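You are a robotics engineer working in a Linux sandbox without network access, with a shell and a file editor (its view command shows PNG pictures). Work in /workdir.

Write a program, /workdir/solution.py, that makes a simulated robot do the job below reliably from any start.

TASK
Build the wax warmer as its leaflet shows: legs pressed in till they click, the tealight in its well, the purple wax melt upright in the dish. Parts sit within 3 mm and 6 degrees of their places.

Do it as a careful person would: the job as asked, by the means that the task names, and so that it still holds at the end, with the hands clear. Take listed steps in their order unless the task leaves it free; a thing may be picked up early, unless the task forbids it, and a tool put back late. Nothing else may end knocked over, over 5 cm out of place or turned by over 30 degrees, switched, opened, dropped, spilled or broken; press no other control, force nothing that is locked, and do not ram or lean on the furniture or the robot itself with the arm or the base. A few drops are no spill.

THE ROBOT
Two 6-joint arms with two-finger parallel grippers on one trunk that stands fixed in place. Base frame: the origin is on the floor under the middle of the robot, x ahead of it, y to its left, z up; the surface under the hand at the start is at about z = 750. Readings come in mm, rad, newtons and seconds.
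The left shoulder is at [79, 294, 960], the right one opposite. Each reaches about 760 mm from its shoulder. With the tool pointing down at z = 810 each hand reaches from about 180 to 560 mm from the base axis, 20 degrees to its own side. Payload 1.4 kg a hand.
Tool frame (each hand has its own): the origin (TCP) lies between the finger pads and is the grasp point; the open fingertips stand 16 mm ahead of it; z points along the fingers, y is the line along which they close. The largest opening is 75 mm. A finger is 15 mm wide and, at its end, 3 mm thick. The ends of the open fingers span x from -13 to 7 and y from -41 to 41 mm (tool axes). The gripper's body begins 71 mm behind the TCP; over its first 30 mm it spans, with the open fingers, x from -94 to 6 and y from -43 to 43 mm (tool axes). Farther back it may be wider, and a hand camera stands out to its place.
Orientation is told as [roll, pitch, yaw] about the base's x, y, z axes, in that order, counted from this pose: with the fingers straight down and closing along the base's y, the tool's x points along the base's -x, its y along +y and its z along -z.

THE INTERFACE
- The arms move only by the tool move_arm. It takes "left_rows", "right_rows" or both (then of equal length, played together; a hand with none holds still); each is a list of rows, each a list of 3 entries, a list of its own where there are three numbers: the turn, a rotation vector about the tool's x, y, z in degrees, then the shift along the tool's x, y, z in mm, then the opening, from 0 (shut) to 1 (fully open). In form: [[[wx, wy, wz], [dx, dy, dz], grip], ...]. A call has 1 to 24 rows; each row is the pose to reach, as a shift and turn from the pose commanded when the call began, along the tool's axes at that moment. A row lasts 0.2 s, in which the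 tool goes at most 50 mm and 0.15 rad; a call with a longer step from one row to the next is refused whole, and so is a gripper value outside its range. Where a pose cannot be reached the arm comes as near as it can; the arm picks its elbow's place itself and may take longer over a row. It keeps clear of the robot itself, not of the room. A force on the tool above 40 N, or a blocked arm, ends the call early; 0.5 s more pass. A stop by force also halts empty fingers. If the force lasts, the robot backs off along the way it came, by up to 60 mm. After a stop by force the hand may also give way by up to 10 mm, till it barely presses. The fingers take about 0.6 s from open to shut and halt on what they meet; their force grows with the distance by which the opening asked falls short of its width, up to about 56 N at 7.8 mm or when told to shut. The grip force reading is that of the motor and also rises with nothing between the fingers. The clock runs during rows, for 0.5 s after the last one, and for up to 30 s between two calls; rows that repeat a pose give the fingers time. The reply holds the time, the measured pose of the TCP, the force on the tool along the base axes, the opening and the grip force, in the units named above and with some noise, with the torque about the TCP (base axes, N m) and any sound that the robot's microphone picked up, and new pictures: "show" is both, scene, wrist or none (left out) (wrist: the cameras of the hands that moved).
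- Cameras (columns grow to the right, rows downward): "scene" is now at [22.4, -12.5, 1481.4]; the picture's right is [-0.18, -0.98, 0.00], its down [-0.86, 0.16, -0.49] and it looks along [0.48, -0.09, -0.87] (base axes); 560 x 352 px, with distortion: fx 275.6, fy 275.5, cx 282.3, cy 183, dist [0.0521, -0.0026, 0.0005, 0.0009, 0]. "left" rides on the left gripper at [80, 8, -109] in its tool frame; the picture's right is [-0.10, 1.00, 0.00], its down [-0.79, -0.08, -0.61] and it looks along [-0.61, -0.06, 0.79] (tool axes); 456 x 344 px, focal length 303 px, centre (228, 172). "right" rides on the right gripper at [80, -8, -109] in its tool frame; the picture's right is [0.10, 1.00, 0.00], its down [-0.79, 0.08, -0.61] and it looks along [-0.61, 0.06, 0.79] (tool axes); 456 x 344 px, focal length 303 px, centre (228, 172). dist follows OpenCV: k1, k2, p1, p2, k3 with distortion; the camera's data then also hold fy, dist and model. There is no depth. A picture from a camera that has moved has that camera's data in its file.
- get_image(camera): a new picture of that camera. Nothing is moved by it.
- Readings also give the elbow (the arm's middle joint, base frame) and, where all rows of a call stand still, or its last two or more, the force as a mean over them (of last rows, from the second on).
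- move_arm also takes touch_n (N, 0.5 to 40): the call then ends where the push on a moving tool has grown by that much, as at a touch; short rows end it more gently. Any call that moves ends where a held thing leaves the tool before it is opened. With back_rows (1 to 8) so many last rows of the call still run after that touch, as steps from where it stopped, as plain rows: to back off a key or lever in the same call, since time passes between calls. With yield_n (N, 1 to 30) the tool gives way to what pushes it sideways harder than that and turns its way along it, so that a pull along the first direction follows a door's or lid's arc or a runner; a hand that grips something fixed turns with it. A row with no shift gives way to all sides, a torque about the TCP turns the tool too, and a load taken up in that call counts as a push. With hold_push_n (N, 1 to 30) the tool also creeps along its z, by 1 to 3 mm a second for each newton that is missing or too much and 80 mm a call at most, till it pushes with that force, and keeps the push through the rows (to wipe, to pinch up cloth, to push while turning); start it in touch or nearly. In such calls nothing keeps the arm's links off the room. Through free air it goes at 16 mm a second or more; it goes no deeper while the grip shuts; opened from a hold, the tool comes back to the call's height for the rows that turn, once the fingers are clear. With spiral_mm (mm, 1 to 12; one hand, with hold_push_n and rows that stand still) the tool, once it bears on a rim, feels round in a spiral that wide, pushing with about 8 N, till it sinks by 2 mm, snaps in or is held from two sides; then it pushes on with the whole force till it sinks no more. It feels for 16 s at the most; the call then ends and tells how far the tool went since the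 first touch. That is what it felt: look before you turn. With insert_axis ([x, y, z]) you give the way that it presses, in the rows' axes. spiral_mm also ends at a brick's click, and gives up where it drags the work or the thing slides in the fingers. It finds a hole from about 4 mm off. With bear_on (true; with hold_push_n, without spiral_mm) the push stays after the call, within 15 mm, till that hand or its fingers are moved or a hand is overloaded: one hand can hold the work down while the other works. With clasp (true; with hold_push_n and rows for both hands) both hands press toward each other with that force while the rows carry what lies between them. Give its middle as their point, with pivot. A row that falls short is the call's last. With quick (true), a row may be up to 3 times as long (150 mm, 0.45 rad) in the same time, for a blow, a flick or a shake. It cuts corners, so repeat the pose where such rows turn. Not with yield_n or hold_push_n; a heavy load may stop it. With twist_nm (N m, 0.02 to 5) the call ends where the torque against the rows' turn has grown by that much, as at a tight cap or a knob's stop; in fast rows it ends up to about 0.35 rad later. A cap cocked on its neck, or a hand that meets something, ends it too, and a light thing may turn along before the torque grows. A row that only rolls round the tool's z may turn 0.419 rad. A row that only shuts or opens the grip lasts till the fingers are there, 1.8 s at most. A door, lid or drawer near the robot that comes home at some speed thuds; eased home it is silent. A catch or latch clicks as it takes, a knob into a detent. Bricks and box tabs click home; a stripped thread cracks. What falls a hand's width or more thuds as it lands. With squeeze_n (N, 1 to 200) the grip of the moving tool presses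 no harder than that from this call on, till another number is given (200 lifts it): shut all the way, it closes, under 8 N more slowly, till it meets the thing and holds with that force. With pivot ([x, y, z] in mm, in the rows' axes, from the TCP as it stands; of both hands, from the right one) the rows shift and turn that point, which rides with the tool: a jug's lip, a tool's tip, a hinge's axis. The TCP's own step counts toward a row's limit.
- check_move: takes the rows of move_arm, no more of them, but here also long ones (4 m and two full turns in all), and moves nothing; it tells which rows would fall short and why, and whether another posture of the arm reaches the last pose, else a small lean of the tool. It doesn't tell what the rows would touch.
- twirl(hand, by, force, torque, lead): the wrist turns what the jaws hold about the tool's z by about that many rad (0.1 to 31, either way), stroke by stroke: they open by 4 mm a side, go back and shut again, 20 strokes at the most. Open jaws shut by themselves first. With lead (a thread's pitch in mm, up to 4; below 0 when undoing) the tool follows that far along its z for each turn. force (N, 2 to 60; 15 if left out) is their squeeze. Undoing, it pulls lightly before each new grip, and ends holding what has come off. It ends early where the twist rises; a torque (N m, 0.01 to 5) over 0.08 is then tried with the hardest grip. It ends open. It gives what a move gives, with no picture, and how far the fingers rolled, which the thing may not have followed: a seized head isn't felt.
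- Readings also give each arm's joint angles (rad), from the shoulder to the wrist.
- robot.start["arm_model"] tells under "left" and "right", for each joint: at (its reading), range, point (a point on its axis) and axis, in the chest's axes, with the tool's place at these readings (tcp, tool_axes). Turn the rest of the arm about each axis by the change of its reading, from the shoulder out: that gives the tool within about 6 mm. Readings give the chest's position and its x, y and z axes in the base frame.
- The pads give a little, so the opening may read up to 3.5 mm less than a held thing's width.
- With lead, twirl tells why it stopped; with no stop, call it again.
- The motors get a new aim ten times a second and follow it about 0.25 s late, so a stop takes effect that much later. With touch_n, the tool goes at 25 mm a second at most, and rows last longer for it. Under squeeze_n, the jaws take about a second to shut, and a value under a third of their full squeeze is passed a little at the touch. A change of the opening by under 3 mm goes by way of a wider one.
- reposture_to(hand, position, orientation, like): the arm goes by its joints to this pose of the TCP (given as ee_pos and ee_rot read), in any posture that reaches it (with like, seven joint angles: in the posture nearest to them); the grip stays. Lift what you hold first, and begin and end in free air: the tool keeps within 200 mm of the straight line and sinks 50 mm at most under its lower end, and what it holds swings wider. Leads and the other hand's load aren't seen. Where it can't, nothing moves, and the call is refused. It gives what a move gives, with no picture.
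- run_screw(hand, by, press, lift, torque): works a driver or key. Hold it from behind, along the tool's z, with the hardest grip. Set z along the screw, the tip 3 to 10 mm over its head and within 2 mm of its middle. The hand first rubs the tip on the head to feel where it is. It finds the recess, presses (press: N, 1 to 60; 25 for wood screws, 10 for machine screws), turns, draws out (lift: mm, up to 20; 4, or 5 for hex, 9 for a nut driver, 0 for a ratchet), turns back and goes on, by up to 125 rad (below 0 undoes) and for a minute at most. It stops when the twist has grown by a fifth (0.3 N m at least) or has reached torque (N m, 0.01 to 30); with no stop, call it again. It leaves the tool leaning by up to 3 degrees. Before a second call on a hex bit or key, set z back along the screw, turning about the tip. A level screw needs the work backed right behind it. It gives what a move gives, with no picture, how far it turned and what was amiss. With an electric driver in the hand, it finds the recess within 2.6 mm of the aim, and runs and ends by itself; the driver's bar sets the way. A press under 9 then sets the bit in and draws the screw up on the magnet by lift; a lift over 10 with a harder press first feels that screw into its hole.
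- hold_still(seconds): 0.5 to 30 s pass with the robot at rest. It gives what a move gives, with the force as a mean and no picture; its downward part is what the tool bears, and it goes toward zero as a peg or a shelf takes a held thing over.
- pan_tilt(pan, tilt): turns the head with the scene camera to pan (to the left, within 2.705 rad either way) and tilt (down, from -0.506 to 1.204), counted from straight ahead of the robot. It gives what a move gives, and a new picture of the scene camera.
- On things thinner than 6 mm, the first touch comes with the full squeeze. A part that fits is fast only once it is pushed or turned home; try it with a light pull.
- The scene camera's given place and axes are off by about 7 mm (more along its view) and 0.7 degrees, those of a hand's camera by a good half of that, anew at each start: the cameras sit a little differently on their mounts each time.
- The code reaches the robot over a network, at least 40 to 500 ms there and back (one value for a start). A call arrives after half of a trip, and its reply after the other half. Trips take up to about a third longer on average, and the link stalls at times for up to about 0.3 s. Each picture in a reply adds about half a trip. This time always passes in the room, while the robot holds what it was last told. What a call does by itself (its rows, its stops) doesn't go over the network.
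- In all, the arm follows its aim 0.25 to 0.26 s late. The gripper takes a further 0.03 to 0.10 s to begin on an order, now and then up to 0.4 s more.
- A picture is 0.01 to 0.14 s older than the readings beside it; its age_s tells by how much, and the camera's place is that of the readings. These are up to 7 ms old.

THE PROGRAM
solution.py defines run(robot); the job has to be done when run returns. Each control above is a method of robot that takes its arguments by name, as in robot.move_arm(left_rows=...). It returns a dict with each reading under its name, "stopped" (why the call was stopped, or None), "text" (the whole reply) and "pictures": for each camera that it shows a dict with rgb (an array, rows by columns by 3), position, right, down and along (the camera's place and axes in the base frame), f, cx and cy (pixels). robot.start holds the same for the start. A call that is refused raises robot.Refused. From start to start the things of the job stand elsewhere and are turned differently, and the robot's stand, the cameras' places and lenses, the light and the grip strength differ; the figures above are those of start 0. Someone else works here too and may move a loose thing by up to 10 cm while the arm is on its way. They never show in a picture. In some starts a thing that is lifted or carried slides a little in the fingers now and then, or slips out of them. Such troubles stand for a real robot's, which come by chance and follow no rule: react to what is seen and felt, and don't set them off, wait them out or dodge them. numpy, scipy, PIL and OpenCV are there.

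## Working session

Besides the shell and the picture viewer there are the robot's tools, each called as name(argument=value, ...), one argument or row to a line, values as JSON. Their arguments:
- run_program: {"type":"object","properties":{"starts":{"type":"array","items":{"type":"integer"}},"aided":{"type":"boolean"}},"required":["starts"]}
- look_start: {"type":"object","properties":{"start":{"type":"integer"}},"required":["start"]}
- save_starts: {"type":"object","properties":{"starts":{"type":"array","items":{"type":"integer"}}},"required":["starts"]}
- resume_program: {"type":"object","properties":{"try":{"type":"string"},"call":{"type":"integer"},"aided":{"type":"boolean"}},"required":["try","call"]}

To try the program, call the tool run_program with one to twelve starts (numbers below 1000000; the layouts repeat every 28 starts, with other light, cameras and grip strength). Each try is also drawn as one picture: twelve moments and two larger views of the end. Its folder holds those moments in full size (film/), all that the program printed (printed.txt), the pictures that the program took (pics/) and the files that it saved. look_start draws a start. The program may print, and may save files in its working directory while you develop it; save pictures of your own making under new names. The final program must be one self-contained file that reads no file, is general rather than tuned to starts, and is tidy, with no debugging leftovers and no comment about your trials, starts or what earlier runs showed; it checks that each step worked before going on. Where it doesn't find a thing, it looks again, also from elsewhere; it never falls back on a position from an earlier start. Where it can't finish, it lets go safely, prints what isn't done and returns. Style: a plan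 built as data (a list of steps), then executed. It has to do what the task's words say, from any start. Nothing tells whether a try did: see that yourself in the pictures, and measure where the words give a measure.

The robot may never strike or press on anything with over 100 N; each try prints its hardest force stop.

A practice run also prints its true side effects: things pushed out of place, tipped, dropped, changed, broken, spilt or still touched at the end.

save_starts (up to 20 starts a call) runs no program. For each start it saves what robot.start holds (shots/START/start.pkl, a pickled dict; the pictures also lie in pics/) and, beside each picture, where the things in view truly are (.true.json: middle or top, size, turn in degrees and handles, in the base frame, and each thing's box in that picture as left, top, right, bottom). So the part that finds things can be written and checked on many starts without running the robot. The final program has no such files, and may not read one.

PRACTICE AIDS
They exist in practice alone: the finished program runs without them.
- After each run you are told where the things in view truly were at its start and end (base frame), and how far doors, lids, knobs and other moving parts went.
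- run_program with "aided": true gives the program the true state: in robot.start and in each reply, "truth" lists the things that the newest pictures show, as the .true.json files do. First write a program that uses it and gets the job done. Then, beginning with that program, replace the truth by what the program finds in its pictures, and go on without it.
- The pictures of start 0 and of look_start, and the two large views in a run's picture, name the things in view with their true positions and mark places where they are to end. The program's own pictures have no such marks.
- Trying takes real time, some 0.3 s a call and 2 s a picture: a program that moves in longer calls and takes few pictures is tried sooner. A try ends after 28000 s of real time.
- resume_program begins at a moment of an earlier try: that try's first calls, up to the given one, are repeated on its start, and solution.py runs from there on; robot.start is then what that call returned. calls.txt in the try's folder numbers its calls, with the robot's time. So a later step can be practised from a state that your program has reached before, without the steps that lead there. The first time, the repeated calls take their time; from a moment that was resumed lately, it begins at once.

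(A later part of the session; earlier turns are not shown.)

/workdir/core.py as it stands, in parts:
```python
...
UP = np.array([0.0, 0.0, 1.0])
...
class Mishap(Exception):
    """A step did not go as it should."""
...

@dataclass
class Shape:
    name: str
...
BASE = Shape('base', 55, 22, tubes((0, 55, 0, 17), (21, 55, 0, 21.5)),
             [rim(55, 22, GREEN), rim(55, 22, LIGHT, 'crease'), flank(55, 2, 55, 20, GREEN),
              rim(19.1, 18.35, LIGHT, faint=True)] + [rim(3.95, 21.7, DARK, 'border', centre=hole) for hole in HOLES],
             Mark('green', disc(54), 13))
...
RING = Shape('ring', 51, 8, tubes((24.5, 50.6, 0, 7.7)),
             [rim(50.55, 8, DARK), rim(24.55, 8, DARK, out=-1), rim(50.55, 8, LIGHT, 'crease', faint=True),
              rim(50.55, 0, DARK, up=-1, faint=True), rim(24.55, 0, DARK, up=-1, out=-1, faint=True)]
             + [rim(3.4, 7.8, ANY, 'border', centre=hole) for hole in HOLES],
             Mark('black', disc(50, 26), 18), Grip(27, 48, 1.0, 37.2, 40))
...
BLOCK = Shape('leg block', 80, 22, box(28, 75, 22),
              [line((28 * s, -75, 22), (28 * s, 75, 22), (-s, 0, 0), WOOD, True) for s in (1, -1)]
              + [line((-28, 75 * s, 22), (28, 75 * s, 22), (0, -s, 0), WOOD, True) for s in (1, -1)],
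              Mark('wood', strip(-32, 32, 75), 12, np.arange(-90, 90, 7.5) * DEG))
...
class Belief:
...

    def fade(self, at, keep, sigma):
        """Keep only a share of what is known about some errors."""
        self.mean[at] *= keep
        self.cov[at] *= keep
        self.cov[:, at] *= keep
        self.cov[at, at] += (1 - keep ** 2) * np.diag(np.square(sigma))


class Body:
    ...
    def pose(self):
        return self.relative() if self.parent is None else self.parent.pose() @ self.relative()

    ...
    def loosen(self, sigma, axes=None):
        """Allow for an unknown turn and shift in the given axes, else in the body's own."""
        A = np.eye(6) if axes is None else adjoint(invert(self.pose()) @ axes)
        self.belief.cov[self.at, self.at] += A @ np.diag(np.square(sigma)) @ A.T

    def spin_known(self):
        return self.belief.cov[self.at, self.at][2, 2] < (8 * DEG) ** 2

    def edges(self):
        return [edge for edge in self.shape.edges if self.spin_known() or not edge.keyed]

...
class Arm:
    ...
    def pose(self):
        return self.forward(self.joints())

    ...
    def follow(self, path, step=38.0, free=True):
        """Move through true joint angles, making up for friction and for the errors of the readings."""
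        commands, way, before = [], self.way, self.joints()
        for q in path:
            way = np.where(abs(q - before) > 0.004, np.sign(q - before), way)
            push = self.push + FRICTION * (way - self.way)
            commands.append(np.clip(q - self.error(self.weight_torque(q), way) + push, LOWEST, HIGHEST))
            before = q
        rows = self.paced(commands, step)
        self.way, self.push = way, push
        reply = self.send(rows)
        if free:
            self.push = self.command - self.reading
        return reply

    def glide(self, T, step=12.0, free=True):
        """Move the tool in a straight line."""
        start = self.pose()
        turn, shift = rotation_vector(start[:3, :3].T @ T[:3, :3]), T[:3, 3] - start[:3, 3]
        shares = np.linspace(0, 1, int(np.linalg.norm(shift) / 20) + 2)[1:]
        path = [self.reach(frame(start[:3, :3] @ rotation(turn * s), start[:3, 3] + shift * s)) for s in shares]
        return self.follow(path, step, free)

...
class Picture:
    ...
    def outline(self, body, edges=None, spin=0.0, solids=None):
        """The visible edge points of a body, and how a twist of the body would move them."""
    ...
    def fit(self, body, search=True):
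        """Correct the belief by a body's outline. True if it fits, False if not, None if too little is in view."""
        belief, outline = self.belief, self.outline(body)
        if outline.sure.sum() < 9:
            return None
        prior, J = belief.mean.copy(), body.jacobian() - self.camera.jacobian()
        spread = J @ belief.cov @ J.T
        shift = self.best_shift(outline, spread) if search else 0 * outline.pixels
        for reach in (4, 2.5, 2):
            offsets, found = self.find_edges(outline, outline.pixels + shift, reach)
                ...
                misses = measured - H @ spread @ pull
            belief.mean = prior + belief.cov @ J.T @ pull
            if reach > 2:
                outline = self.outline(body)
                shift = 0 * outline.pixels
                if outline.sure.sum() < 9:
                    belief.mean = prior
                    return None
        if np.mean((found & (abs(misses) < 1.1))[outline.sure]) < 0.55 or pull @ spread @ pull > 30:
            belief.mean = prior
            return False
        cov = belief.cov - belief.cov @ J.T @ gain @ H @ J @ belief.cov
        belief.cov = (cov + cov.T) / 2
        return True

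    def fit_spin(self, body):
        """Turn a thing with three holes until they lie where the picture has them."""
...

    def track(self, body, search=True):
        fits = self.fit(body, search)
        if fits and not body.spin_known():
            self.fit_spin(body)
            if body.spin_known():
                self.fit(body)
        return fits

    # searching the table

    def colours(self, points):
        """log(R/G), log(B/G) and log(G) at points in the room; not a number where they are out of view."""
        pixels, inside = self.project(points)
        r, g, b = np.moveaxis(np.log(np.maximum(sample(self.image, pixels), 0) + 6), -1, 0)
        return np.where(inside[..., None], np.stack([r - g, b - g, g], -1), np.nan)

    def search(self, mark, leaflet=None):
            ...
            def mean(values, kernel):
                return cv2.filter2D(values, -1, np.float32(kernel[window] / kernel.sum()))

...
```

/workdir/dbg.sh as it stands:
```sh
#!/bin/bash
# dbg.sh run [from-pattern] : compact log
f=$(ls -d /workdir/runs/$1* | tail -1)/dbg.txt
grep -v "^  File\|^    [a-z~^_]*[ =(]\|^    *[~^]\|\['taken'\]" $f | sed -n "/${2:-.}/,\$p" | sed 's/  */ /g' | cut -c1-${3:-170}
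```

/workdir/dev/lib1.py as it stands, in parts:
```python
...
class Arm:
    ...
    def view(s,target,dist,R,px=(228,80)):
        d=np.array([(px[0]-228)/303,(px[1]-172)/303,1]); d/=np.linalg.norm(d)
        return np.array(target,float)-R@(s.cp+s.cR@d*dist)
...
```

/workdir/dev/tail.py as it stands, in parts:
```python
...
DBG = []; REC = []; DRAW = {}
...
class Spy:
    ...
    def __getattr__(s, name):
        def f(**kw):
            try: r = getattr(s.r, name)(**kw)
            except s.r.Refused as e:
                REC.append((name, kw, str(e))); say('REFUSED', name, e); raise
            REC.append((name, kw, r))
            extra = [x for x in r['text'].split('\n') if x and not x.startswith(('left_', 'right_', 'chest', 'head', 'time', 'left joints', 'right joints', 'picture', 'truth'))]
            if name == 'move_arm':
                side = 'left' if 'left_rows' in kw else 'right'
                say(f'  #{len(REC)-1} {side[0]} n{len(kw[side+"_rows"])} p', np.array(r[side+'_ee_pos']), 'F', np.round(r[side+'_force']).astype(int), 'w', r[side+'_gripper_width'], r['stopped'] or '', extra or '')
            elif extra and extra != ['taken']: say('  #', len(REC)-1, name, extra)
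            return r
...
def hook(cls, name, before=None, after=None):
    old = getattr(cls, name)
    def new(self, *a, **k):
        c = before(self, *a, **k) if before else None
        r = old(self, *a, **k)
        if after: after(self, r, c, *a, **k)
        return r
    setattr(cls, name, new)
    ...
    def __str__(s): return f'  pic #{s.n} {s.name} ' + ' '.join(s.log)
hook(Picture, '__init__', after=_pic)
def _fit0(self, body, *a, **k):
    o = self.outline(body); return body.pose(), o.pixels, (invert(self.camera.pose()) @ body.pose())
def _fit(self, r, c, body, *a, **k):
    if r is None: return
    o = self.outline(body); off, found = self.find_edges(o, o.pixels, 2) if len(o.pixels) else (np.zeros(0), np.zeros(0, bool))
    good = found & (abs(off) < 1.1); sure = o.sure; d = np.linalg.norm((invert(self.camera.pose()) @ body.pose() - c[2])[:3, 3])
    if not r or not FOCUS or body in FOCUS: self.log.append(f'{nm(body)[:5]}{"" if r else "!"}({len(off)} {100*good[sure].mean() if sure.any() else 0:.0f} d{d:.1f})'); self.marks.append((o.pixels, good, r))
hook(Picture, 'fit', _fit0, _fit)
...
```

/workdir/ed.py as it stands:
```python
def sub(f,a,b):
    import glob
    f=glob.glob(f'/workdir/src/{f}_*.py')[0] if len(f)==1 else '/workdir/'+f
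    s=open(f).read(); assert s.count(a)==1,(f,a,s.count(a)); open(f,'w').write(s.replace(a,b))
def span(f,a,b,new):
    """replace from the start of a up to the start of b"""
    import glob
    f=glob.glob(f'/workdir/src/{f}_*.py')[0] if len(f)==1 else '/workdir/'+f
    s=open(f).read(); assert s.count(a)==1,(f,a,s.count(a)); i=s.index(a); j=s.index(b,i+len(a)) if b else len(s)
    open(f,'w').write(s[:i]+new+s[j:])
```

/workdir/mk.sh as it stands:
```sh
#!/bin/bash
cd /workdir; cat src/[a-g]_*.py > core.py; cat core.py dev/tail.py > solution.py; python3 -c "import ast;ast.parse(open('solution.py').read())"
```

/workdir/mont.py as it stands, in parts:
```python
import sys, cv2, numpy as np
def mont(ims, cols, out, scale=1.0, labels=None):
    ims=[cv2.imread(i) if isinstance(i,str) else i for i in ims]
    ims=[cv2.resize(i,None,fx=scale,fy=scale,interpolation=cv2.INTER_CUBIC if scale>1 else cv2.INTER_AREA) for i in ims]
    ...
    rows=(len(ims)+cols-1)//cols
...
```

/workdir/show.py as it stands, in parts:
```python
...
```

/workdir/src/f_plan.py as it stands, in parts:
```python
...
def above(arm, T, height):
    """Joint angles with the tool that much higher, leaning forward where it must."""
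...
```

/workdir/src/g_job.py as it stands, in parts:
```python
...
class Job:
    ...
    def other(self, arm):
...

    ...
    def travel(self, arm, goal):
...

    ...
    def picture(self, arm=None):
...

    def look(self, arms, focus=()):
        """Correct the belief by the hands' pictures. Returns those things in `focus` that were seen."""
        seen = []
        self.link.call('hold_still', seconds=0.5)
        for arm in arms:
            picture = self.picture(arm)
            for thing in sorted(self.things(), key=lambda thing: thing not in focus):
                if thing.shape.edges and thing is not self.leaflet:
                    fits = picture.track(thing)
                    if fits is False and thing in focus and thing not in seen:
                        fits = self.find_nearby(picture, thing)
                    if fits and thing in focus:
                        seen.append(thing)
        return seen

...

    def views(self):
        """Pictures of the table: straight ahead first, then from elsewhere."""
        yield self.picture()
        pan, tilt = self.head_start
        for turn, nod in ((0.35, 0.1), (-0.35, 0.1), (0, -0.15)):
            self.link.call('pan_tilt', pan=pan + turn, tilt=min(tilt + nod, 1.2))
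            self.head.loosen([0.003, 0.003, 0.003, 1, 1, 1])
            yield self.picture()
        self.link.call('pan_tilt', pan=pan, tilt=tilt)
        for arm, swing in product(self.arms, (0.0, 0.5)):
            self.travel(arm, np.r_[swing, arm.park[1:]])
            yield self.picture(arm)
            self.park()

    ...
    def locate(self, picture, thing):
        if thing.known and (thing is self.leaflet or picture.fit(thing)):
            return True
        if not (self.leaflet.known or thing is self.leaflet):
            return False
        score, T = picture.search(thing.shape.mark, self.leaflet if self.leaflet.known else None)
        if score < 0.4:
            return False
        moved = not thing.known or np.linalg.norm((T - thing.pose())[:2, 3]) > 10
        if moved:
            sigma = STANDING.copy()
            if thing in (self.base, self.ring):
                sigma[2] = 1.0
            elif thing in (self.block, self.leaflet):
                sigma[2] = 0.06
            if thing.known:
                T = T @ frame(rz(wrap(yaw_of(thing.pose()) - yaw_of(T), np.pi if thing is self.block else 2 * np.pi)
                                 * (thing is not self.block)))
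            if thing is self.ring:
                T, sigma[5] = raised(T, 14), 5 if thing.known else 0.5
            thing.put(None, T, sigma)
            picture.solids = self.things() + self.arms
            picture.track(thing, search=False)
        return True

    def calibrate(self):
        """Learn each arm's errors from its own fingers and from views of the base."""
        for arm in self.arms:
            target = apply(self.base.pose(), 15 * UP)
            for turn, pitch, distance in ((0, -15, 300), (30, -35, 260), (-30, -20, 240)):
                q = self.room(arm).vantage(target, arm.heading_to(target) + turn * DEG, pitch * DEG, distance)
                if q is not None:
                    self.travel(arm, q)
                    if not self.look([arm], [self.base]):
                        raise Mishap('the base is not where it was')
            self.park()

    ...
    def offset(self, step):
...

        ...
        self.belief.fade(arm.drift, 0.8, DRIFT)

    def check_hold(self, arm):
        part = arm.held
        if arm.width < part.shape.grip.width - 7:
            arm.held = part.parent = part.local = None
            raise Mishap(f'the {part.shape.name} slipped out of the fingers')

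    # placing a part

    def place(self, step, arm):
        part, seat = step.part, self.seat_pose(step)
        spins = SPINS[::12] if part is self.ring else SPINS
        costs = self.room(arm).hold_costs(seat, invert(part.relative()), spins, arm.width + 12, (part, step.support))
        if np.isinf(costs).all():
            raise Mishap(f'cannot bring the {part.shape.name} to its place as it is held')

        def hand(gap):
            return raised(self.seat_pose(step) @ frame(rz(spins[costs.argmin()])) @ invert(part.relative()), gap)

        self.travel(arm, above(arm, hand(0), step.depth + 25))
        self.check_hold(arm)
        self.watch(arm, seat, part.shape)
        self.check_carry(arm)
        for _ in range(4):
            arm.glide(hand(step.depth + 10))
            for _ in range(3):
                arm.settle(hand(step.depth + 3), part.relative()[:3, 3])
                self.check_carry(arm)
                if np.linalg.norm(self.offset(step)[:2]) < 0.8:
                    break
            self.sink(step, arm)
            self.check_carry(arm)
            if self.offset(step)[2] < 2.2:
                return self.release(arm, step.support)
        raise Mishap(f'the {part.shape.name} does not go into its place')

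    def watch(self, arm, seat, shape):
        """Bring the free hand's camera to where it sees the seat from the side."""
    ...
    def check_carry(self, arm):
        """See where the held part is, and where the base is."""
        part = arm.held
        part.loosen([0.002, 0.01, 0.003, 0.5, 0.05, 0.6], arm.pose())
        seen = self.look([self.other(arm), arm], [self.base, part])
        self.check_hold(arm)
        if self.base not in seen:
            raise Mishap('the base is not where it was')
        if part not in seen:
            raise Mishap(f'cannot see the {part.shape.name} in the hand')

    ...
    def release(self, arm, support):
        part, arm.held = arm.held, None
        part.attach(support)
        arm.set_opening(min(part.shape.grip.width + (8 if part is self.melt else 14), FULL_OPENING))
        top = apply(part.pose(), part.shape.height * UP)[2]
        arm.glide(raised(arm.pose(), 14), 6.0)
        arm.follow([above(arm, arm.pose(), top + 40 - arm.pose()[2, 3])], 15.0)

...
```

```bash
cd /workdir && python3 show.py 017 1.7 2 209 210 217 218 && ./dbg.sh 017 "# 240" 150 | grep -v "hold_still" | head -90
```

```text
 pic #241 r base(74 99 d0.3) leg(34 88 d2.0)
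 pic #242 l base(45 93 d1.4) leg(64 70 d0.4)
 = off [ 0.2 -0.1 10.4] tilt 0.5 in hand [41.4 0. 69.6] -35.2
 #243 l n2 p [558.5 46.2 850. ] F [-2 1 3] w 10.8 ['stops so far: 1']
 #244 l n4 p [558.3 45. 847.1] F [0 0 6] w 10.8 ['stops so far: 1']
 #245 l n2 p [558.7 46.3 845. ] F [-1 0 9] w 10.8 ['stops so far: 1']
 #246 l n2 p [558.6 46.4 840.6] F [-1 1 13] w 10.8 ['heard: snap', 'stops so far: 1']
 #247 l n8 p [559. 45.8 843.6] F [-2 1 3] w 10.8 ['stops so far: 1']
 pic #249 r base(74 97 d0.3) leg(25 100 d0.8)
 pic #250 l base(46 91 d0.9) leg(53 91 d1.3)
 = off [-0. -0. 1.4] tilt 1.0 in hand [42.8 0.1 70.7] -35.5
release cpu 52
 #251 l n2 p [559.1 46.1 841.1] F [-1 0 0] w 25.8 ['stops so far: 1']
 #252 l n6 p [560.8 45.3 860.7] F [ 3 -2 0] w 25.8 ['stops so far: 1']
 #253 l n4 p [556.2 47.6 896.4] F [-1 1 0] w 25.8 ['stops so far: 1']
verify cpu 52
 pic #255 r leg(34 94 d0.5)
 pic #256 l leg(30 100 d0.6)
 = off [ 0.2 -0.2 1. ] tilt 0.9
survey cpu 52
 #257 l n13 p [ 262. 185. 1016.9] F [1 0 2] w 25.8 ['stops so far: 1']
 #258 l n19 p [194.5 542.3 977.8] F [ 1 -1 1] w 25.8 ['stops so far: 1']
 #259 r n8 p [ 290.4 -176.1 1058.3] F [-2 0 -1] w 74.7 ['stops so far: 1']
 #260 r n19 p [ 195.4 -526.3 1049.5] F [0 0 0] w 74.7 ['stops so far: 1']
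 pic #261 s base(43 100 d0.0) leg b(15 100 d0.0) ring(92 94 d0.0) dish(38 100 d0.0) melt(15 100 d0.0)
inspect cpu 53
GRASP leg 3 pressed in left pitch 25 head -8 cpu 54
pick cpu 54
 #262 l n2 p [194.9 542.3 977.9] F [1 0 0] w 39.7 ['stops so far: 1']
 #263 l n24 p [ 537.3 212.2 1053.2] F [-1 1 -1] w 39.7 ['stops so far: 1']
 pic #265 l 
MISHAP the leg is not where it was
survey cpu 55
 #266 l n8 p [ 325.2 229.6 1051.5] F [ 1 -1 0] w 39.7 ['stops so far: 1']
 #267 l n16 p [199.5 553.5 977.3] F [0 0 1] w 39.7 ['stops so far: 1']
 pic #268 s base(43 100 d0.0) leg b(15 93 d0.0) ring(92 94 d0.0) dish(38 100 d0.0) melt(15 100 d0.0)
inspect cpu 55
GRASP leg 3 pressed in left pitch 25 head -8 cpu 56
pick cpu 56
 #269 l n2 p [199.5 553.5 977.4] F [0 0 1] w 39.7 ['stops so far: 1']
 #270 l n24 p [ 536.1 212. 1044.5] F [-1 0 1] w 39.7 ['stops so far: 1']
 pic #272 l 
MISHAP the leg is not where it was
survey cpu 57
 #273 l n8 p [ 324.2 230.8 1051. ] F [1 0 1] w 39.7 ['stops so far: 1']
 #274 l n16 p [199.6 554.1 977.3] F [0 1 1] w 39.7 ['stops so far: 1']
 pic #275 s base(43 100 d0.0) leg b(15 93 d0.0) ring(92 95 d0.0) dish(38 100 d0.0) melt(15 100 d0.0)
inspect cpu 58
GRASP leg 3 pressed in left pitch 25 head -8 cpu 59
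pick cpu 59
 #276 l n2 p [199.9 553.9 977.2] F [0 1 0] w 39.7 ['stops so far: 1']
 #277 l n24 p [ 536.1 212.6 1044.6] F [-3 1 -1] w 39.7 ['stops so far: 1']
 pic #279 l 
MISHAP the leg is not where it was
survey cpu 60
 #280 l n8 p [ 323.5 232.1 1049.2] F [0 0 0] w 39.7 ['stops so far: 1']
 #281 l n16 p [199.8 553.1 977.5] F [0 0 0] w 39.7 ['stops so far: 1']
 pic #282 s base(43 100 d0.0) leg b(15 100 d0.0) ring(92 95 d0.0) dish(38 100 d0.0) melt(15 100 d0.0)
inspect cpu 60
GRASP leg 3 pressed in left pitch 25 head -8 cpu 61
pick cpu 61
 #283 l n2 p [199.8 553. 977.6] F [0 0 0] w 39.7 ['stops so far: 1']
 #284 l n24 p [ 536.7 211.1 1046. ] F [-2 0 0] w 39.7 ['stops so far: 1']
 pic #286 l 
MISHAP the leg is not where it was
survey cpu 62
 #287 l n8 p [ 323.4 231.2 1049.9] F [ 1 -1 2] w 39.7 ['stops so far: 1']
 #288 l n16 p [201.1 554.1 978.3] F [2 1 0] w 39.7 ['stops so far: 1']
 pic #289 s base(43 100 d0.0) leg b(15 93 d0.0) ring(92 94 d0.0) dish(38 100 d0.0) melt(15 100 d0.0)
inspect cpu 63
GRASP leg 3 pressed in left pitch 25 head -8 cpu 64
pick cpu 64
 #290 l n2 p [201.3 554. 978.2] F [1 0 0] w 39.7 ['stops so far: 1']
 #291 l n24 p [ 537.1 212.5 1045.2] F [ 1 -1 2] w 39.7 ['stops so far: 1']
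 pic #293 l 
MISHAP the leg is not where it was
survey cpu 65
 #294 l n8 p [ 325.2 231.5 1051.2] F [0 0 1] w 39.7 ['stops so far: 1']
 #295 l n16 p [199.4 553.7 979.1] F [ 0 -1 0] w 39.7 ['stops so far: 1']
 pic #296 s base(43 100 d0.0) leg b(15 93 d0.0) ring(92 94 d0.0) dish(38 100 d0.0) melt(15 100 d0.0)
inspect cpu 65
GRASP leg 3 pressed in left pitch 25 head -8 cpu 66
pick cpu 66
 #297 l n2 p [199. 553.8 978.1] F [ 0 -1 0] w 39.7 ['stops so far: 1']
 #298 l n24 p [ 535.6 211.1 1042.8] F [-1 1 0] w 39.7 ['stops so far: 1']
 pic #300 l 
MISHAP the leg is not where it was
Traceback (most recent call last):
```

View /workdir/v/a.png

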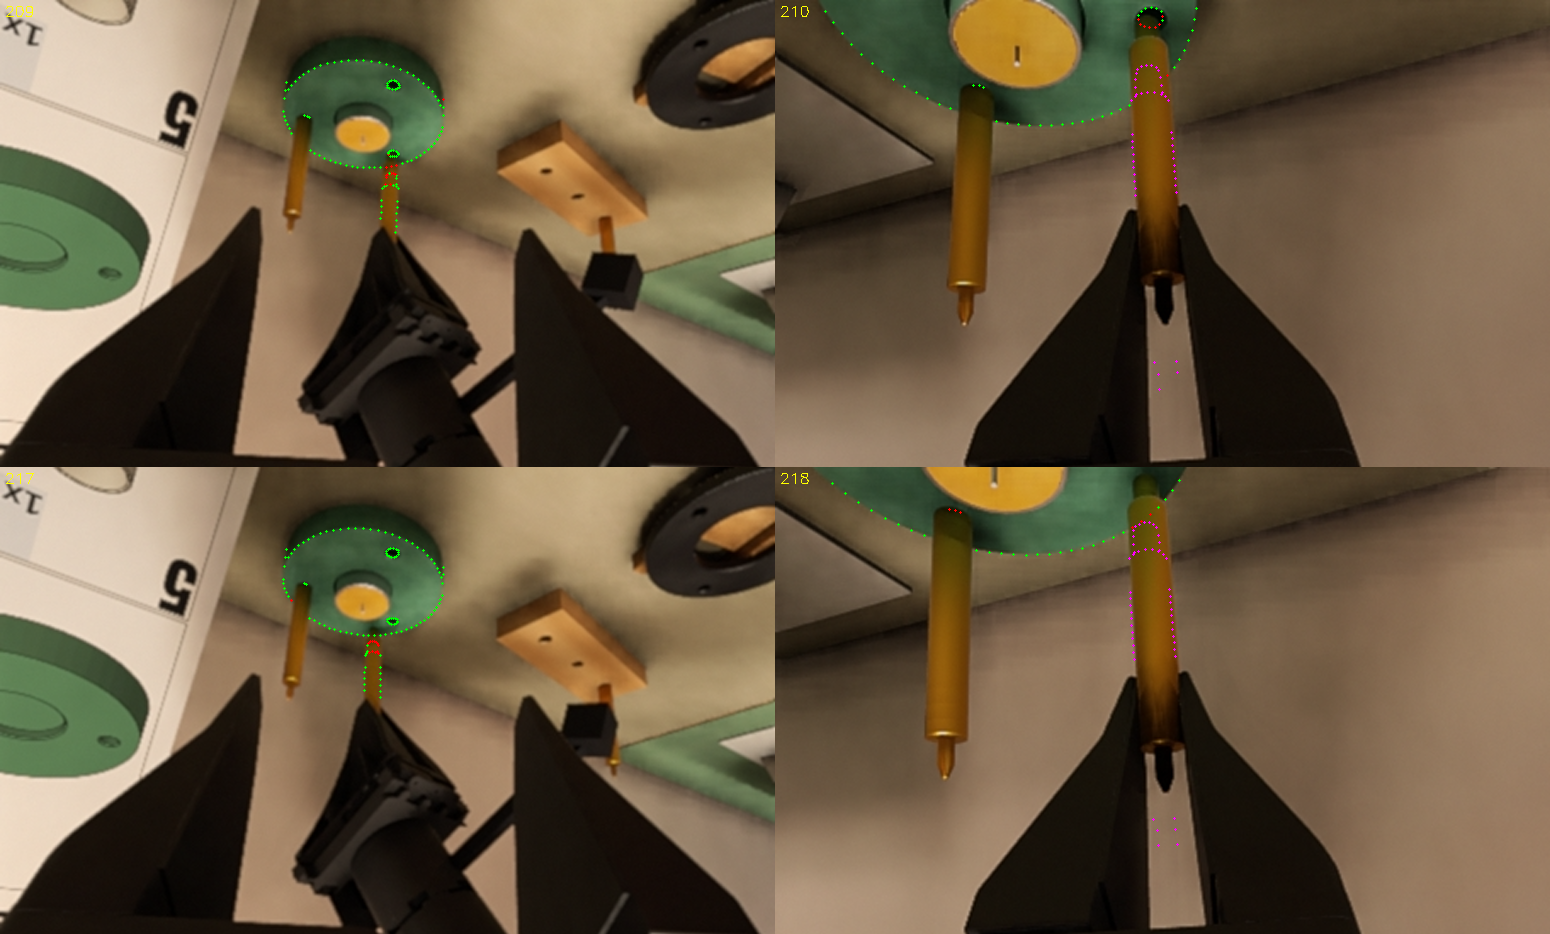

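```bash
cd /workdir && python3 - <<'E'
from ed import *
sub('c', """    def fade(self, at, keep, sigma):""", """    def save(self):
        return self.mean.copy(), self.cov.copy()

    def restore(self, saved):
        self.mean, self.cov = saved[0].copy(), saved[1].copy()

    def fade(self, at, keep, sigma):""")
sub('c', """    def spin_known(self):""", """    def nudge(self, shift):
        self.belief.mean[self.at][3:] += shift

    def spin_known(self):""")
sub('e', '''        """Correct the belief by a body's outline. True if it fits, False if not, None if too little is in view."""''',
 '''        """Correct the belief by a body's outline, if that fits.

        Returns the share of it that fits, 0 for too small a share, None if too little is in view.
        """''')
span('e', "        if np.mean((found & (abs(misses) < 1.1))", "        cov = belief.cov - ", """        share = np.average(found & (abs(misses) < 1.1), weights=outline.sure / np.sqrt(same @ same.sum(0)))
        if share < 0.55 or pull @ spread @ pull > 30:
            belief.mean = prior
            return 0.0
""")
sub('e', """        belief.cov = (cov + cov.T) / 2
        return True""", """        belief.cov = (cov + cov.T) / 2
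        return share""")
span('e', "    def track(self, body", "    # searching the table", '''    def refit(self, body):
        """Fit a body; if it fits poorly, try whether it has shifted, on the table or in the fingers."""
        before = self.belief.save()
        share = self.fit(body)
        if share is None or share > 0.85:
            return share
        best = (share + 0.08, share, self.belief.save())
        held = isinstance(body.parent, Arm)
        for slide in np.arange(0, 0.4 * body.shape.height if held else 1, 7):
            self.belief.restore(before)
            if held:
                body.nudge(-slide * UP)
                body.loosen([0.02, 0.12, 0.03, 4, 0.5, 4], body.parent.pose())
            elif body.parent is None:
                body.loosen([0, 0, 0.3 * (body.shape in (BASE, RING, BLOCK)), 10, 10, 0])
            else:
                body.loosen([0.1, 0.1, 0, 4, 4, 4])
            share = self.fit(body) or 0
            if share > best[0]:
                best = (share, share, self.belief.save())
        self.belief.restore(best[2])
        return best[1]

    def track(self, body, doubt=False):
        share = self.refit(body) if doubt else self.fit(body)
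        if share and not body.spin_known():
            self.fit_spin(body)
            if body.spin_known():
                self.fit(body)
        return share

''')
sub('b', "@dataclass\nclass Shape", "@dataclass(eq=False)\nclass Shape")
span('g', "                if thing.shape.edges and thing is not self.leaflet:", "    def views(self)", """                if thing.shape.edges and thing is not self.leaflet:
                    if picture.track(thing, doubt=thing in focus and thing not in seen) and thing in focus:
                        seen.append(thing)
        return seen

""")
sub('g', "            picture.track(thing, search=False)\n", "            if picture.fit(thing, search=False):\n                picture.track(thing)\n")
sub('g', "seen = self.look([self.other(arm), arm], [self.base, part])", "seen = self.look([arm, self.other(arm)], [self.base, part])")
sub('g', """        self.travel(arm, above(arm, hand(0), step.depth + 25))
        self.check_hold(arm)
        self.watch(arm, seat, part.shape)
        self.check_carry(arm)
""", """        self.travel(arm, above(arm, hand(0), step.depth + 40))
        self.look([arm], [part])
        self.check_hold(arm)
        arm.glide(hand(step.depth + 20))
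        self.watch(arm, seat, part.shape)
        self.check_carry(arm)
""")
sub('g', "if self.offset(step)[2] < 2.2:", "if self.offset(step)[2] < 3:")
sub('g', """        for arm in self.arms:
            if arm.grip == 0 and not arm.held:""", """        for arm in self.arms:
            if arm.held and not arm.holds():
                self.lose(arm)
            if arm.grip == 0 and not arm.held:""")
span('g', "    def check_hold(self, arm):", "    # placing a part", '''    def lose(self, arm):
        arm.held.parent = arm.held.local = arm.held = None

    def check_hold(self, arm):
        if not arm.holds():
            raise Mishap(f'the {arm.held.shape.name} slipped out of the fingers')

''')
sub('g', "        arm.held.parent = arm.held.local = arm.held = None\n", "        part, arm.held = arm.held, None\n        part.parent = part.local = None\n")
sub('d', """    def edges(self):
        return finger_edges""", """    def holds(self):
        return self.width > self.held.shape.grip.width - 7

    def edges(self):
        return finger_edges""")
sub('d', """        if free:
            self.push = self.command - self.reading
        return reply
""", """        if free:
            lag = self.command - self.reading
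            if abs(lag - push).max() > 0.035:
                raise Mishap(f'the {self.side} hand met something')
            self.push = np.clip(lag, -0.04, 0.04)
        return reply
""")
sub('dev/tail.py', """'w', r[side+'_gripper_width'], r['stopped'] or '', extra or '')""", """'w', r[side+'_gripper_width'], r['stopped'] or '', extra or '')""")
sub('dev/tail.py', "'picture', 'truth'))]", "'picture', 'truth', 'stops so far', 'stopped in'))]")
sub('dev/tail.py', "hook(Picture, '__init__', after=_pic)", """hook(Picture, '__init__', after=_pic)
def _snd(self, r, c, *a, **k): DBG[-1] = str(DBG[-1]) + ' lag ' + str(np.round(1000*(self.command-self.reading)).astype(int))
hook(Arm, 'send', after=_snd)""")
sub('dev/tail.py', """{100*good[sure].mean() if sure.any() else 0:.0f}""", """{100*r if r else 100*good[sure].mean() if sure.any() else 0:.0f}""")
E
./mk.sh
```

```text
(no output)
```

run_program(
  starts=[0],
  aided=true,
)

```text
start 0: the program ran to its end; ended at 223 s after 118 calls; force stops 0; side effects: none; picture: runs/018_start0/film.png
truly, at the start (base frame, mm): warmer base middle [543.0, 8.0, 761.0], turned -145.0 degrees; beeswax tealight middle [374.0, -13.0, 758.0], turned 112.0 degrees; dish ring middle [370.0, 161.0, 768.0], turned -54.0 degrees; warmer dish middle [356.0, -364.0, 763.0], turned -20.0 degrees; wax melt middle [328.0, -123.0, 762.0], turned -17.0 degrees; warmer leg middle [520.0, 250.0, 810.0], turned 82.0 degrees; warmer leg middle [514.0, 201.0, 810.0], turned 82.0 degrees; warmer leg middle [507.0, 151.0, 810.0], turned 82.0 degrees; ring rest middle [370.0, 161.0, 757.0], turned -74.0 degrees; leg block middle [514.0, 201.0, 761.0], turned -98.0 degrees; wax warmer leaflet middle [523.0, -305.0, 883.0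], turned -90.0 degrees
truly, at the end (base frame, mm): warmer base middle [543.0, 8.0, 761.0], turned -145.0 degrees; beeswax tealight middle [543.0, 9.0, 775.0], turned 94.0 degrees; dish ring middle [370.0, 161.0, 768.0], turned -54.0 degrees; warmer dish middle [356.0, -364.0, 763.0], turned -20.0 degrees; wax melt middle [328.0, -123.0, 762.0], turned -17.0 degrees; warmer leg middle [520.0, 250.0, 810.0], turned 82.0 degrees; warmer leg middle [514.0, 201.0, 810.0], turned 82.0 degrees; warmer leg middle [507.0, 151.0, 810.0], turned 82.0 degrees; ring rest middle [370.0, 161.0, 757.0], turned -74.0 degrees; mould tube middle [262.0, -777.0, 809.0], turned 90.0 degrees; leg block middle [514.0, 201.0, 761.0], turned -98.0 degrees; wick pin middle [229.0, 571.0, 807.0], turned 90.0 degrees; mould tube middle [318.0, -777.0, 809.0], turned 90.0 degrees; mould tube middle [262.0, -833.0, 809.0], turned 90.0 degrees; pin block middle [230.0, 570.0, 767.0], turned -90.0 degrees; mould tube middle [318.0, -833.0, 809.0], turned 90.0 degrees
the left arm was stopped: stopped in row 2 (right hand): the held thing left the tool; the commanded pose is now the measured one; trying again
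the tealight is not where it was; trying again
no hand can bring the tealight to its place; trying again
no hand can bring the tealight to its place; trying again
no hand can bring the tealight to its place; trying again
shape.name} to its place')
<run_path>.Mishap: no hand can bring the tealight to its place
```

```bash
cd /workdir && ./dbg.sh 018 "calib" 150 | grep -v "hold_still" | head -150
```

```text
calibrate cpu 6
 #6 l n24 p [490. 160.4 965.5] F [2 0 0] w 74.9 
 #7 l n6 p [460. 56.5 914.1] F [1 0 0] w 74.9 lag [ 4 2 3 -6 -1 -1]
 pic #9 l base(137 100 d15.2)
 #10 l n8 p [431.4 19.5 844.3] F [ 0 -1 0] w 74.9 lag [ 6 -6 4 -4 8 6]
 pic #12 l base(143 98 d3.0)
 #13 l n13 p [505.7 74. 855.5] F [-1 1 0] w 74.9 lag [ -2 9 -12 11 -6 -10]
 pic #15 l base(144 98 d2.1)
 #16 l n12 p [ 291.9 187.5 1056.2] F [0 1 0] w 74.9 lag [-1 -3 4 2 6 1]
 #17 l n18 p [ 186.6 526.8 1054.4] F [ 0 -1 -1] w 74.9 lag [-2 2 -4 1 -2 -4]
 #18 r n22 p [413.8 -53.3 982.7] F [-2 -1 -1] w 75.3 lag [ 2 12 -17 8 5 1]
 pic #20 r base(126 100 d18.7)
 #21 r n9 p [445.7 14. 842.5] F [0 0 0] w 75.3 lag [ 1 7 1 -2 2 0]
 pic #23 r base(145 100 d2.7)
 #24 r n4 p [487.9 8.3 856.1] F [-3 -2 0] w 75.3 lag [ -3 14 -17 11 -3 -2]
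 pic #26 r base(143 100 d1.0)
 #27 r n17 p [ 267.3 -142. 1057.1] F [2 0 0] w 75.3 lag [ 2 -1 4 4 -4 -3]
 #28 r n20 p [ 192.8 -523.8 1055. ] F [0 0 0] w 75.3 lag [-4 5 -3 -2 -5 1]
survey cpu 10
 pic #29 s base(80 100 d0.6) leg b(12 100 d0.2) ring(92 92 d1.1) dish(38 94 d0.2) teali(16 86 d0.1) melt(15 100 d0.1)
inspect cpu 11
GRASP tealight in its well right pitch 30 head 40 cpu 12
pick cpu 12
 #30 r n2 p [ 192.9 -524.6 1055.3] F [ 0 -1 2] w 65.9 lag [-1 5 -2 0 -3 -1]
 #31 r n24 p [374.2 -11.7 927.1] F [ 0 0 -1] w 65.9 
 #32 r n4 p [369.4 -15.2 851.7] F [0 0 1] w 65.9 lag [ 0 6 1 -1 -1 -3]
 pic #34 r teali(39 100 d0.3)
 #35 r n4 p [370.4 -16.3 803.4] F [0 0 1] w 65.9 lag [-2 5 3 -2 -7 -4]
 pic #37 r teali(65 100 d1.6)
 #38 r n2 p [373. -20.7 791.3] F [-1 0 0] w 65.9 lag [-3 8 0 -5 -8 0]
 #39 r n5 p [372.8 -16.4 791.8] F [1 0 0] w 65.9 lag [-4 10 -1 2 -4 -4]
 #40 r n5 p [372.7 -18.5 790. ] F [-2 0 0] w 65.9 lag [-4 7 -1 5 -5 -2]
 pic #42 r teali(70 100 d1.3)
 #43 r n5 p [371.2 -18.8 770.7] F [ 0 -1 1] w 65.9 lag [-2 6 3 -6 -4 0]
 pic #45 r teali(74 98 d0.5) leg b!(13 62 d0.0)
 #46 r n2 p [370.4 -19.7 769. ] F [-1 1 1] w 36.7 lag [ 1 4 -2 1 2 0]
 #47 r n5 p [370.6 -20.8 801.2] F [0 0 0] w 36.7 lag [-1 -8 -8 5 -3 0]
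place cpu 14
 #48 r n8 p [538.3 3.8 831.3] F [-2 -2 0] w 37.0 lag [ -3 9 -13 6 4 4]
 pic #50 r teali(85 95 d0.9)
 = off [-0.3 1.1 45. ] tilt 0.1 in hand [ 4.2 0. 23.3] -29.6
 #51 r n3 p [538.8 3.2 810.8] F [3 1 0] w 37.2 lag [-4 10 -6 2 5 4]
watch cpu 15
 #52 l n2 p [ 186.4 527.2 1054.7] F [0 0 0] w 74.9 stopped in row 2 (right hand): the held thing left the tool; the commanded pose is now the measured
MISHAP the left arm was stopped: stopped in row 2 (right hand): the held thing left the tool; the commanded pose is now the measured one
 #53 r n2 p [539.1 3.5 810.2] F [-2 -1 0] w 33.8 lag [-5 5 1 -2 1 1]
 #54 r n8 p [539.9 3.6 882.9] F [-3 -2 -1] w 33.8 lag [ -4 -11 6 -4 3 4]
survey cpu 15
 #55 r n24 p [ 273.9 -152.3 1053.2] F [1 1 1] w 33.8 lag [-6 9 2 -2 -5 2]
 #56 r n20 p [ 194.6 -524.6 1054.2] F [-1 1 -1] w 33.8 lag [-4 0 -7 9 6 5]
 pic #57 s base(80 100 d0.1) leg b(12 100 d0.1) ring(92 92 d0.2) dish(38 94 d0.1) [wax 0.09] melt(15 100 d0.0)
 pic #59 s [wax 0.06]
 pic #61 s [wax 0.05]
 pic #63 s [wax 0.06]
 #65 l n13 p [ 321.2 297.9 1053.4] F [ 1 -1 0] w 74.9 lag [ 2 -1 -6 5 2 -1]
 pic #66 l [wax 0.48]
inspect cpu 18
GRASP tealight in its well right pitch 45 head 30 cpu 19
pick cpu 19
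 #67 r n2 p [ 194.2 -524.8 1054.3] F [0 0 0] w 66.0 lag [-4 1 -7 10 5 7]
 #68 r n24 p [ 278.9 -55.3 1041.9] F [-1 -2 -1] w 66.0 
 #69 r n14 p [483.8 144.4 860.8] F [-1 -1 0] w 66.0 lag [ -7 16 -20 9 4 5]
 pic #71 r 
MISHAP the tealight is not where it was
 #72 r n7 p [484.5 143.4 932.5] F [2 3 1] w 66.0 lag [-5 -3 -3 4 4 5]
survey cpu 22
 #73 l n13 p [ 184.9 524.5 1056.3] F [ 0 -1 -1] w 74.9 lag [-5 1 -4 0 -2 -4]
 #74 r n14 p [ 225.9 -104. 1053.5] F [-1 -1 -1] w 66.0 lag [-2 3 -5 5 -3 2]
 #75 r n23 p [ 193.8 -527.3 1053.8] F [ 1 -1 0] w 66.0 lag [-3 -2 -5 5 7 2]
 pic #76 s base(80 100 d0.3) leg b(12 82 d0.2) ring(92 85 d0.3) dish(38 100 d0.9) [wax 0.08] melt(15 100 d0.0)
 pic #78 s [wax 0.06]
 pic #80 s [wax 0.05]
 pic #82 s [wax 0.06]
 #84 l n13 p [ 321. 298.4 1054.6] F [0 0 0] w 74.9 lag [ 1 0 -4 3 -1 -2]
 pic #85 l [wax 0.47]
inspect cpu 23
MISHAP no hand can bring the tealight to its place
survey cpu 25
 #86 l n13 p [ 184.4 523.9 1055.5] F [-1 0 -1] w 74.9 lag [-4 2 -5 -3 -4 -8]
 pic #87 s base(80 100 d0.7) leg b(12 100 d0.3) ring(92 92 d0.7) dish(38 94 d0.8) [wax 0.08] melt(15 100 d0.1)
 pic #89 s [wax 0.06]
 pic #91 s [wax 0.05]
 pic #93 s [wax 0.06]
 #95 l n13 p [ 324. 297.1 1054.9] F [-1 0 -1] w 74.9 lag [-6 -1 -2 1 -5 -9]
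 pic #96 l [wax 0.40]
inspect cpu 26
MISHAP no hand can bring the tealight to its place
survey cpu 27
 #97 l n13 p [ 182.3 521.2 1054.8] F [1 1 0] w 74.9 lag [-6 3 -7 4 -3 -6]
 pic #98 s base(80 100 d0.4) leg b(12 100 d0.2) ring(92 92 d0.7) dish(38 87 d1.1) [wax 0.09] melt(15 100 d0.0)
 pic #100 s [wax 0.06]
 pic #102 s [wax 0.05]
 pic #104 s [wax 0.06]
 #106 l n13 p [ 325.2 299.2 1054.7] F [0 0 1] w 74.9 lag [ 1 0 -6 4 0 -4]
 pic #107 l [wax 0.42]
inspect cpu 29
MISHAP no hand can bring the tealight to its place
survey cpu 30
 #108 l n13 p [ 182.4 521. 1056.2] F [ 0 -1 -2] w 74.9 lag [ 1 3 -5 2 2 -1]
 pic #109 s base(80 100 d0.4) leg b(12 100 d0.4) ring(92 94 d0.1) dish(38 100 d1.2) [wax 0.07] melt(15 100 d0.0)
 pic #111 s [wax 0.06]
 pic #113 s [wax 0.05]
 pic #115 s [wax 0.06]
 #117 l n13 p [ 325.6 297.4 1054.7] F [2 0 1] w 74.9 lag [ 0 -1 -2 1 1 -4]
 pic #118 l [wax 0.43]
inspect cpu 32
MISHAP no hand can bring the tealight to its place
Traceback (most recent call last):
<run_path>.Mishap: no hand can bring the tealight to its place

END base [547.5 6.1 749.6] -25 tilt 0.1
END leg block [519.1 200. 750.2] -8 tilt 0.0
END ring [374. 160.9 763.9] 66 tilt 0.1
END dish [ 352. -363.5 750.1] 0 tilt 0.0
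END tealight [493. 145. 750.] 0 tilt 0.0
END melt [ 327.8 -123. 750. ] 0 tilt 0.0
END leg [511.8 150. 761.6] -8 tilt 0.4
END leg [519.1 200. 761.5] -8 tilt 0.3
END leg [526.5 250.1 761.4] -8 tilt 0.2
END leaflet [ 523.4 -306.3 750. ] -1 tilt 0.0
END ring rest [374. 160.9 749.9] 66 tilt 0.1
```

run_program(
  starts=[1,2,4,5],
  aided=true,
)

```text
start 1: the program ran to its end; ended at 405 s after 206 calls; force stops 0; side effects: ww leg1 is still touched; picture: runs/019_start1/film.png
truly, at the start (base frame, mm): warmer base middle [519.0, -101.0, 761.0], turned 72.0 degrees; beeswax tealight middle [343.0, -426.0, 758.0], turned -101.0 degrees; dish ring middle [365.0, 86.0, 768.0], turned -39.0 degrees; warmer dish middle [325.0, -329.0, 763.0], turned -123.0 degrees; wax melt middle [343.0, -211.0, 762.0], turned 40.0 degrees; warmer leg middle [487.0, 112.0, 810.0], turned 115.0 degrees; warmer leg middle [508.0, 66.0, 810.0], turned 115.0 degrees; warmer leg middle [530.0, 21.0, 810.0], turned 115.0 degrees; wick pin middle [229.0, 471.0, 807.0], turned 90.0 degrees; pin block middle [230.0, 470.0, 767.0], turned -90.0 degrees; ball mould leaflet middle [439.0, 610.0, 883.0], turned -90.0 degrees; wax warmer leaflet middle [535.0, -400.0, 883.0], turned -90.0 degrees; ring rest middle [365.0, 86.0, 757.0], turned -59.0 degrees; leg block middle [508.0, 66.0, 761.0], turned -65.0 degrees
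truly, at the end (base frame, mm): warmer base middle [497.0, -108.0, 987.0], turned 42.0 degrees; beeswax tealight middle [497.0, -106.0, 1001.0], turned -88.0 degrees; dish ring middle [365.0, 86.0, 768.0], turned -39.0 degrees; warmer dish middle [325.0, -329.0, 763.0], turned -123.0 degrees; wax melt middle [343.0, -211.0, 762.0], turned 40.0 degrees; warmer leg middle [541.0, -95.0, 1032.0], turned 82.0 degrees; warmer leg middle [486.0, -147.0, 1043.0], turned 74.0 degrees; warmer leg middle [529.0, 21.0, 810.0], turned 116.0 degrees; wax warmer leaflet middle [535.0, -400.0, 883.0], turned -90.0 degrees; leg block middle [508.0, 66.0, 761.0], turned -64.0 degrees; ring rest middle [365.0, 86.0, 757.0], turned -59.0 degrees
the right hand met something; trying again
the right hand met something; trying again
the leg does not sit in its place; trying again
the right hand met something; trying again
the right hand met something; trying again
the left arm has no free way; trying again
the left arm has no free way; trying again
ap(f'the {arm.side} arm has no free way')
<run_path>.Mishap: the left arm has no free way

start 2: the program ran to its end; ended at 265 s after 158 calls; force stops 0; side effects: ww leg0 is still touched; picture: runs/019_start2/film.png
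truly, at the start (base frame, mm): warmer base middle [499.0, -111.0, 761.0], turned -84.0 degrees; beeswax tealight middle [378.0, -421.0, 758.0], turned 140.0 degrees; dish ring middle [379.0, 64.0, 768.0], turned -76.0 degrees; warmer dish middle [342.0, -56.0, 763.0], turned 126.0 degrees; wax melt middle [382.0, -153.0, 762.0], turned -74.0 degrees; warmer leg middle [508.0, 145.0, 810.0], turned 117.0 degrees; warmer leg middle [531.0, 101.0, 810.0], turned 117.0 degrees; warmer leg middle [555.0, 57.0, 810.0], turned 117.0 degrees; ring rest middle [379.0, 64.0, 757.0], turned -96.0 degrees; leg block middle [531.0, 101.0, 761.0], turned -63.0 degrees; wax warmer leaflet middle [544.0, -410.0, 883.0], turned -90.0 degrees; pin block middle [230.0, 470.0, 767.0], turned -90.0 degrees
truly, at the end (base frame, mm): warmer base middle [175.0, -484.0, 1000.0], turned -160.0 degrees; beeswax tealight middle [176.0, -486.0, 1014.0], turned 99.0 degrees; dish ring middle [379.0, 64.0, 768.0], turned -76.0 degrees; warmer dish middle [342.0, -56.0, 763.0], turned 126.0 degrees; wax melt middle [382.0, -153.0, 762.0], turned -74.0 degrees; warmer leg middle [195.0, -533.0, 1042.0], turned 41.0 degrees; warmer leg middle [531.0, 100.0, 810.0], turned 118.0 degrees; warmer leg middle [554.0, 56.0, 810.0], turned 118.0 degrees; wick pin middle [229.0, 471.0, 807.0], turned 90.0 degrees; pin block middle [230.0, 470.0, 767.0], turned -90.0 degrees; ball mould leaflet middle [439.0, 610.0, 883.0], turned -90.0 degrees; lower mould half middle [90.0, 720.0, 770.0], turned 90.0 degrees; mould seal middle [190.0, 760.0, 770.0], turned 90.0 degrees; seal rest middle [190.0, 760.0, 761.0], turned 90.0 degrees; wax warmer leaflet middle [544.0, -410.0, 883.0], turned -90.0 degrees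; mould tube middle [262.0, -877.0, 809.0], turned 90.0 degrees
the leg does not sit in its place; trying again
the right hand met something; trying again
cannot see the holes of the base; trying again
cannot see the holes of the base; trying again
cannot see the holes of the base; trying again
the holes of the {thing.shape.name}')
<run_path>.Mishap: cannot see the holes of the base

start 4: the program ran to its end; ended at 59 s after 20 calls; force stops 0; side effects: none; picture: runs/019_start4/film.png
truly, at the start (base frame, mm): warmer base middle [496.0, -43.0, 761.0], turned -55.0 degrees; beeswax tealight middle [296.0, -179.0, 758.0], turned -114.0 degrees; dish ring middle [279.0, 126.0, 768.0], turned -96.0 degrees; warmer dish middle [317.0, -94.0, 763.0], turned -114.0 degrees; wax melt middle [323.0, -295.0, 762.0], turned -177.0 degrees; warmer leg middle [472.0, 196.0, 810.0], turned 102.0 degrees; warmer leg middle [483.0, 147.0, 810.0], turned 102.0 degrees; warmer leg middle [493.0, 98.0, 810.0], turned 102.0 degrees; pin block middle [180.0, 520.0, 767.0], turned -90.0 degrees; ball mould leaflet middle [388.0, 660.0, 883.0], turned -90.0 degrees; clamp ring middle [50.0, 535.0, 767.0], turned 90.0 degrees; wax warmer leaflet middle [494.0, -360.0, 883.0], turned -90.0 degrees; ring rest middle [279.0, 126.0, 757.0], turned -116.0 degrees; leg block middle [483.0, 147.0, 761.0], turned -78.0 degrees
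truly, at the end (base frame, mm): warmer base middle [496.0, -43.0, 761.0], turned -55.0 degrees; beeswax tealight middle [296.0, -179.0, 758.0], turned -114.0 degrees; dish ring middle [279.0, 126.0, 768.0], turned -96.0 degrees; warmer dish middle [317.0, -94.0, 763.0], turned -114.0 degrees; wax melt middle [323.0, -295.0, 762.0], turned -177.0 degrees; warmer leg middle [472.0, 196.0, 810.0], turned 102.0 degrees; warmer leg middle [483.0, 147.0, 810.0], turned 102.0 degrees; warmer leg middle [493.0, 98.0, 810.0], turned 102.0 degrees; wick pin middle [179.0, 521.0, 807.0], turned 90.0 degrees; pin block middle [180.0, 520.0, 767.0], turned -90.0 degrees; ball mould leaflet middle [388.0, 660.0, 883.0], turned -90.0 degrees; mould tube middle [212.0, -827.0, 809.0], turned 90.0 degrees; mould tube middle [268.0, -827.0, 809.0], turned 90.0 degrees; wax warmer leaflet middle [494.0, -360.0, 883.0], turned -90.0 degrees; mould tube middle [212.0, -883.0, 809.0], turned 90.0 degrees; mould tube middle [268.0, -883.0, 809.0], turned 90.0 degrees
the left arm has no free way; trying again
the left arm has no free way; trying again
the left arm has no free way; trying again
the left arm has no free way; trying again
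the left arm has no free way; trying again
ap(f'the {arm.side} arm has no free way')
<run_path>.Mishap: the left arm has no free way

start 5: the program ran to its end; ended at 688 s after 380 calls; force stops 0; side effects: none; picture: runs/019_start5/film.png
truly, at the start (base frame, mm): warmer base middle [477.0, -95.0, 761.0], turned -113.0 degrees; beeswax tealight middle [361.0, -135.0, 758.0], turned 104.0 degrees; dish ring middle [368.0, 95.0, 768.0], turned -79.0 degrees; warmer dish middle [366.0, -313.0, 763.0], turned 11.0 degrees; wax melt middle [554.0, 58.0, 762.0], turned 133.0 degrees; warmer leg middle [479.0, 154.0, 810.0], turned 87.0 degrees; warmer leg middle [476.0, 104.0, 810.0], turned 87.0 degrees; warmer leg middle [474.0, 54.0, 810.0], turned 87.0 degrees; ring rest middle [368.0, 95.0, 757.0], turned -99.0 degrees; leg block middle [476.0, 104.0, 761.0], turned -93.0 degrees; wax warmer leaflet middle [525.0, -405.0, 883.0], turned -91.0 degrees; wick pin middle [229.0, 471.0, 807.0], turned 90.0 degrees; pin block middle [230.0, 470.0, 767.0], turned -90.0 degrees
truly, at the end (base frame, mm): warmer base middle [477.0, -95.0, 761.0], turned -113.0 degrees; beeswax tealight middle [476.0, -96.0, 775.0], turned 102.0 degrees; dish ring middle [477.0, -96.0, 851.0], turned -113.0 degrees; warmer dish middle [476.0, -97.0, 854.0], turned 49.0 degrees; wax melt middle [554.0, 58.0, 762.0], turned 133.0 degrees; warmer leg middle [444.0, -120.0, 810.0], turned 55.0 degrees; warmer leg middle [472.0, -55.0, 810.0], turned 61.0 degrees; wick pin middle [229.0, 471.0, 807.0], turned 90.0 degrees; pin block middle [230.0, 470.0, 767.0], turned -90.0 degrees; ball mould leaflet middle [438.0, 610.0, 883.0], turned -90.0 degrees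; wax warmer leaflet middle [525.0, -405.0, 883.0], turned -91.0 degrees; lower mould half middle [90.0, 720.0, 770.0], turned 90.0 degrees; mould seal middle [190.0, 760.0, 770.0], turned 90.0 degrees; seal rest middle [190.0, 760.0, 761.0], turned 90.0 degrees; mould tube middle [318.0, -877.0, 809.0], turned 90.0 degrees
the right hand met something; trying again
the right hand met something; trying again
the right hand met something; trying again
the dish does not sit in its place; trying again
no hand can bring the dish to its place; trying again
no hand can bring the dish to its place; trying again
no hand can bring the dish to its place; trying again
no hand can bring the dish to its place; trying again
art.shape.name} to its place')
<run_path>.Mishap: no hand can bring the dish to its place
```

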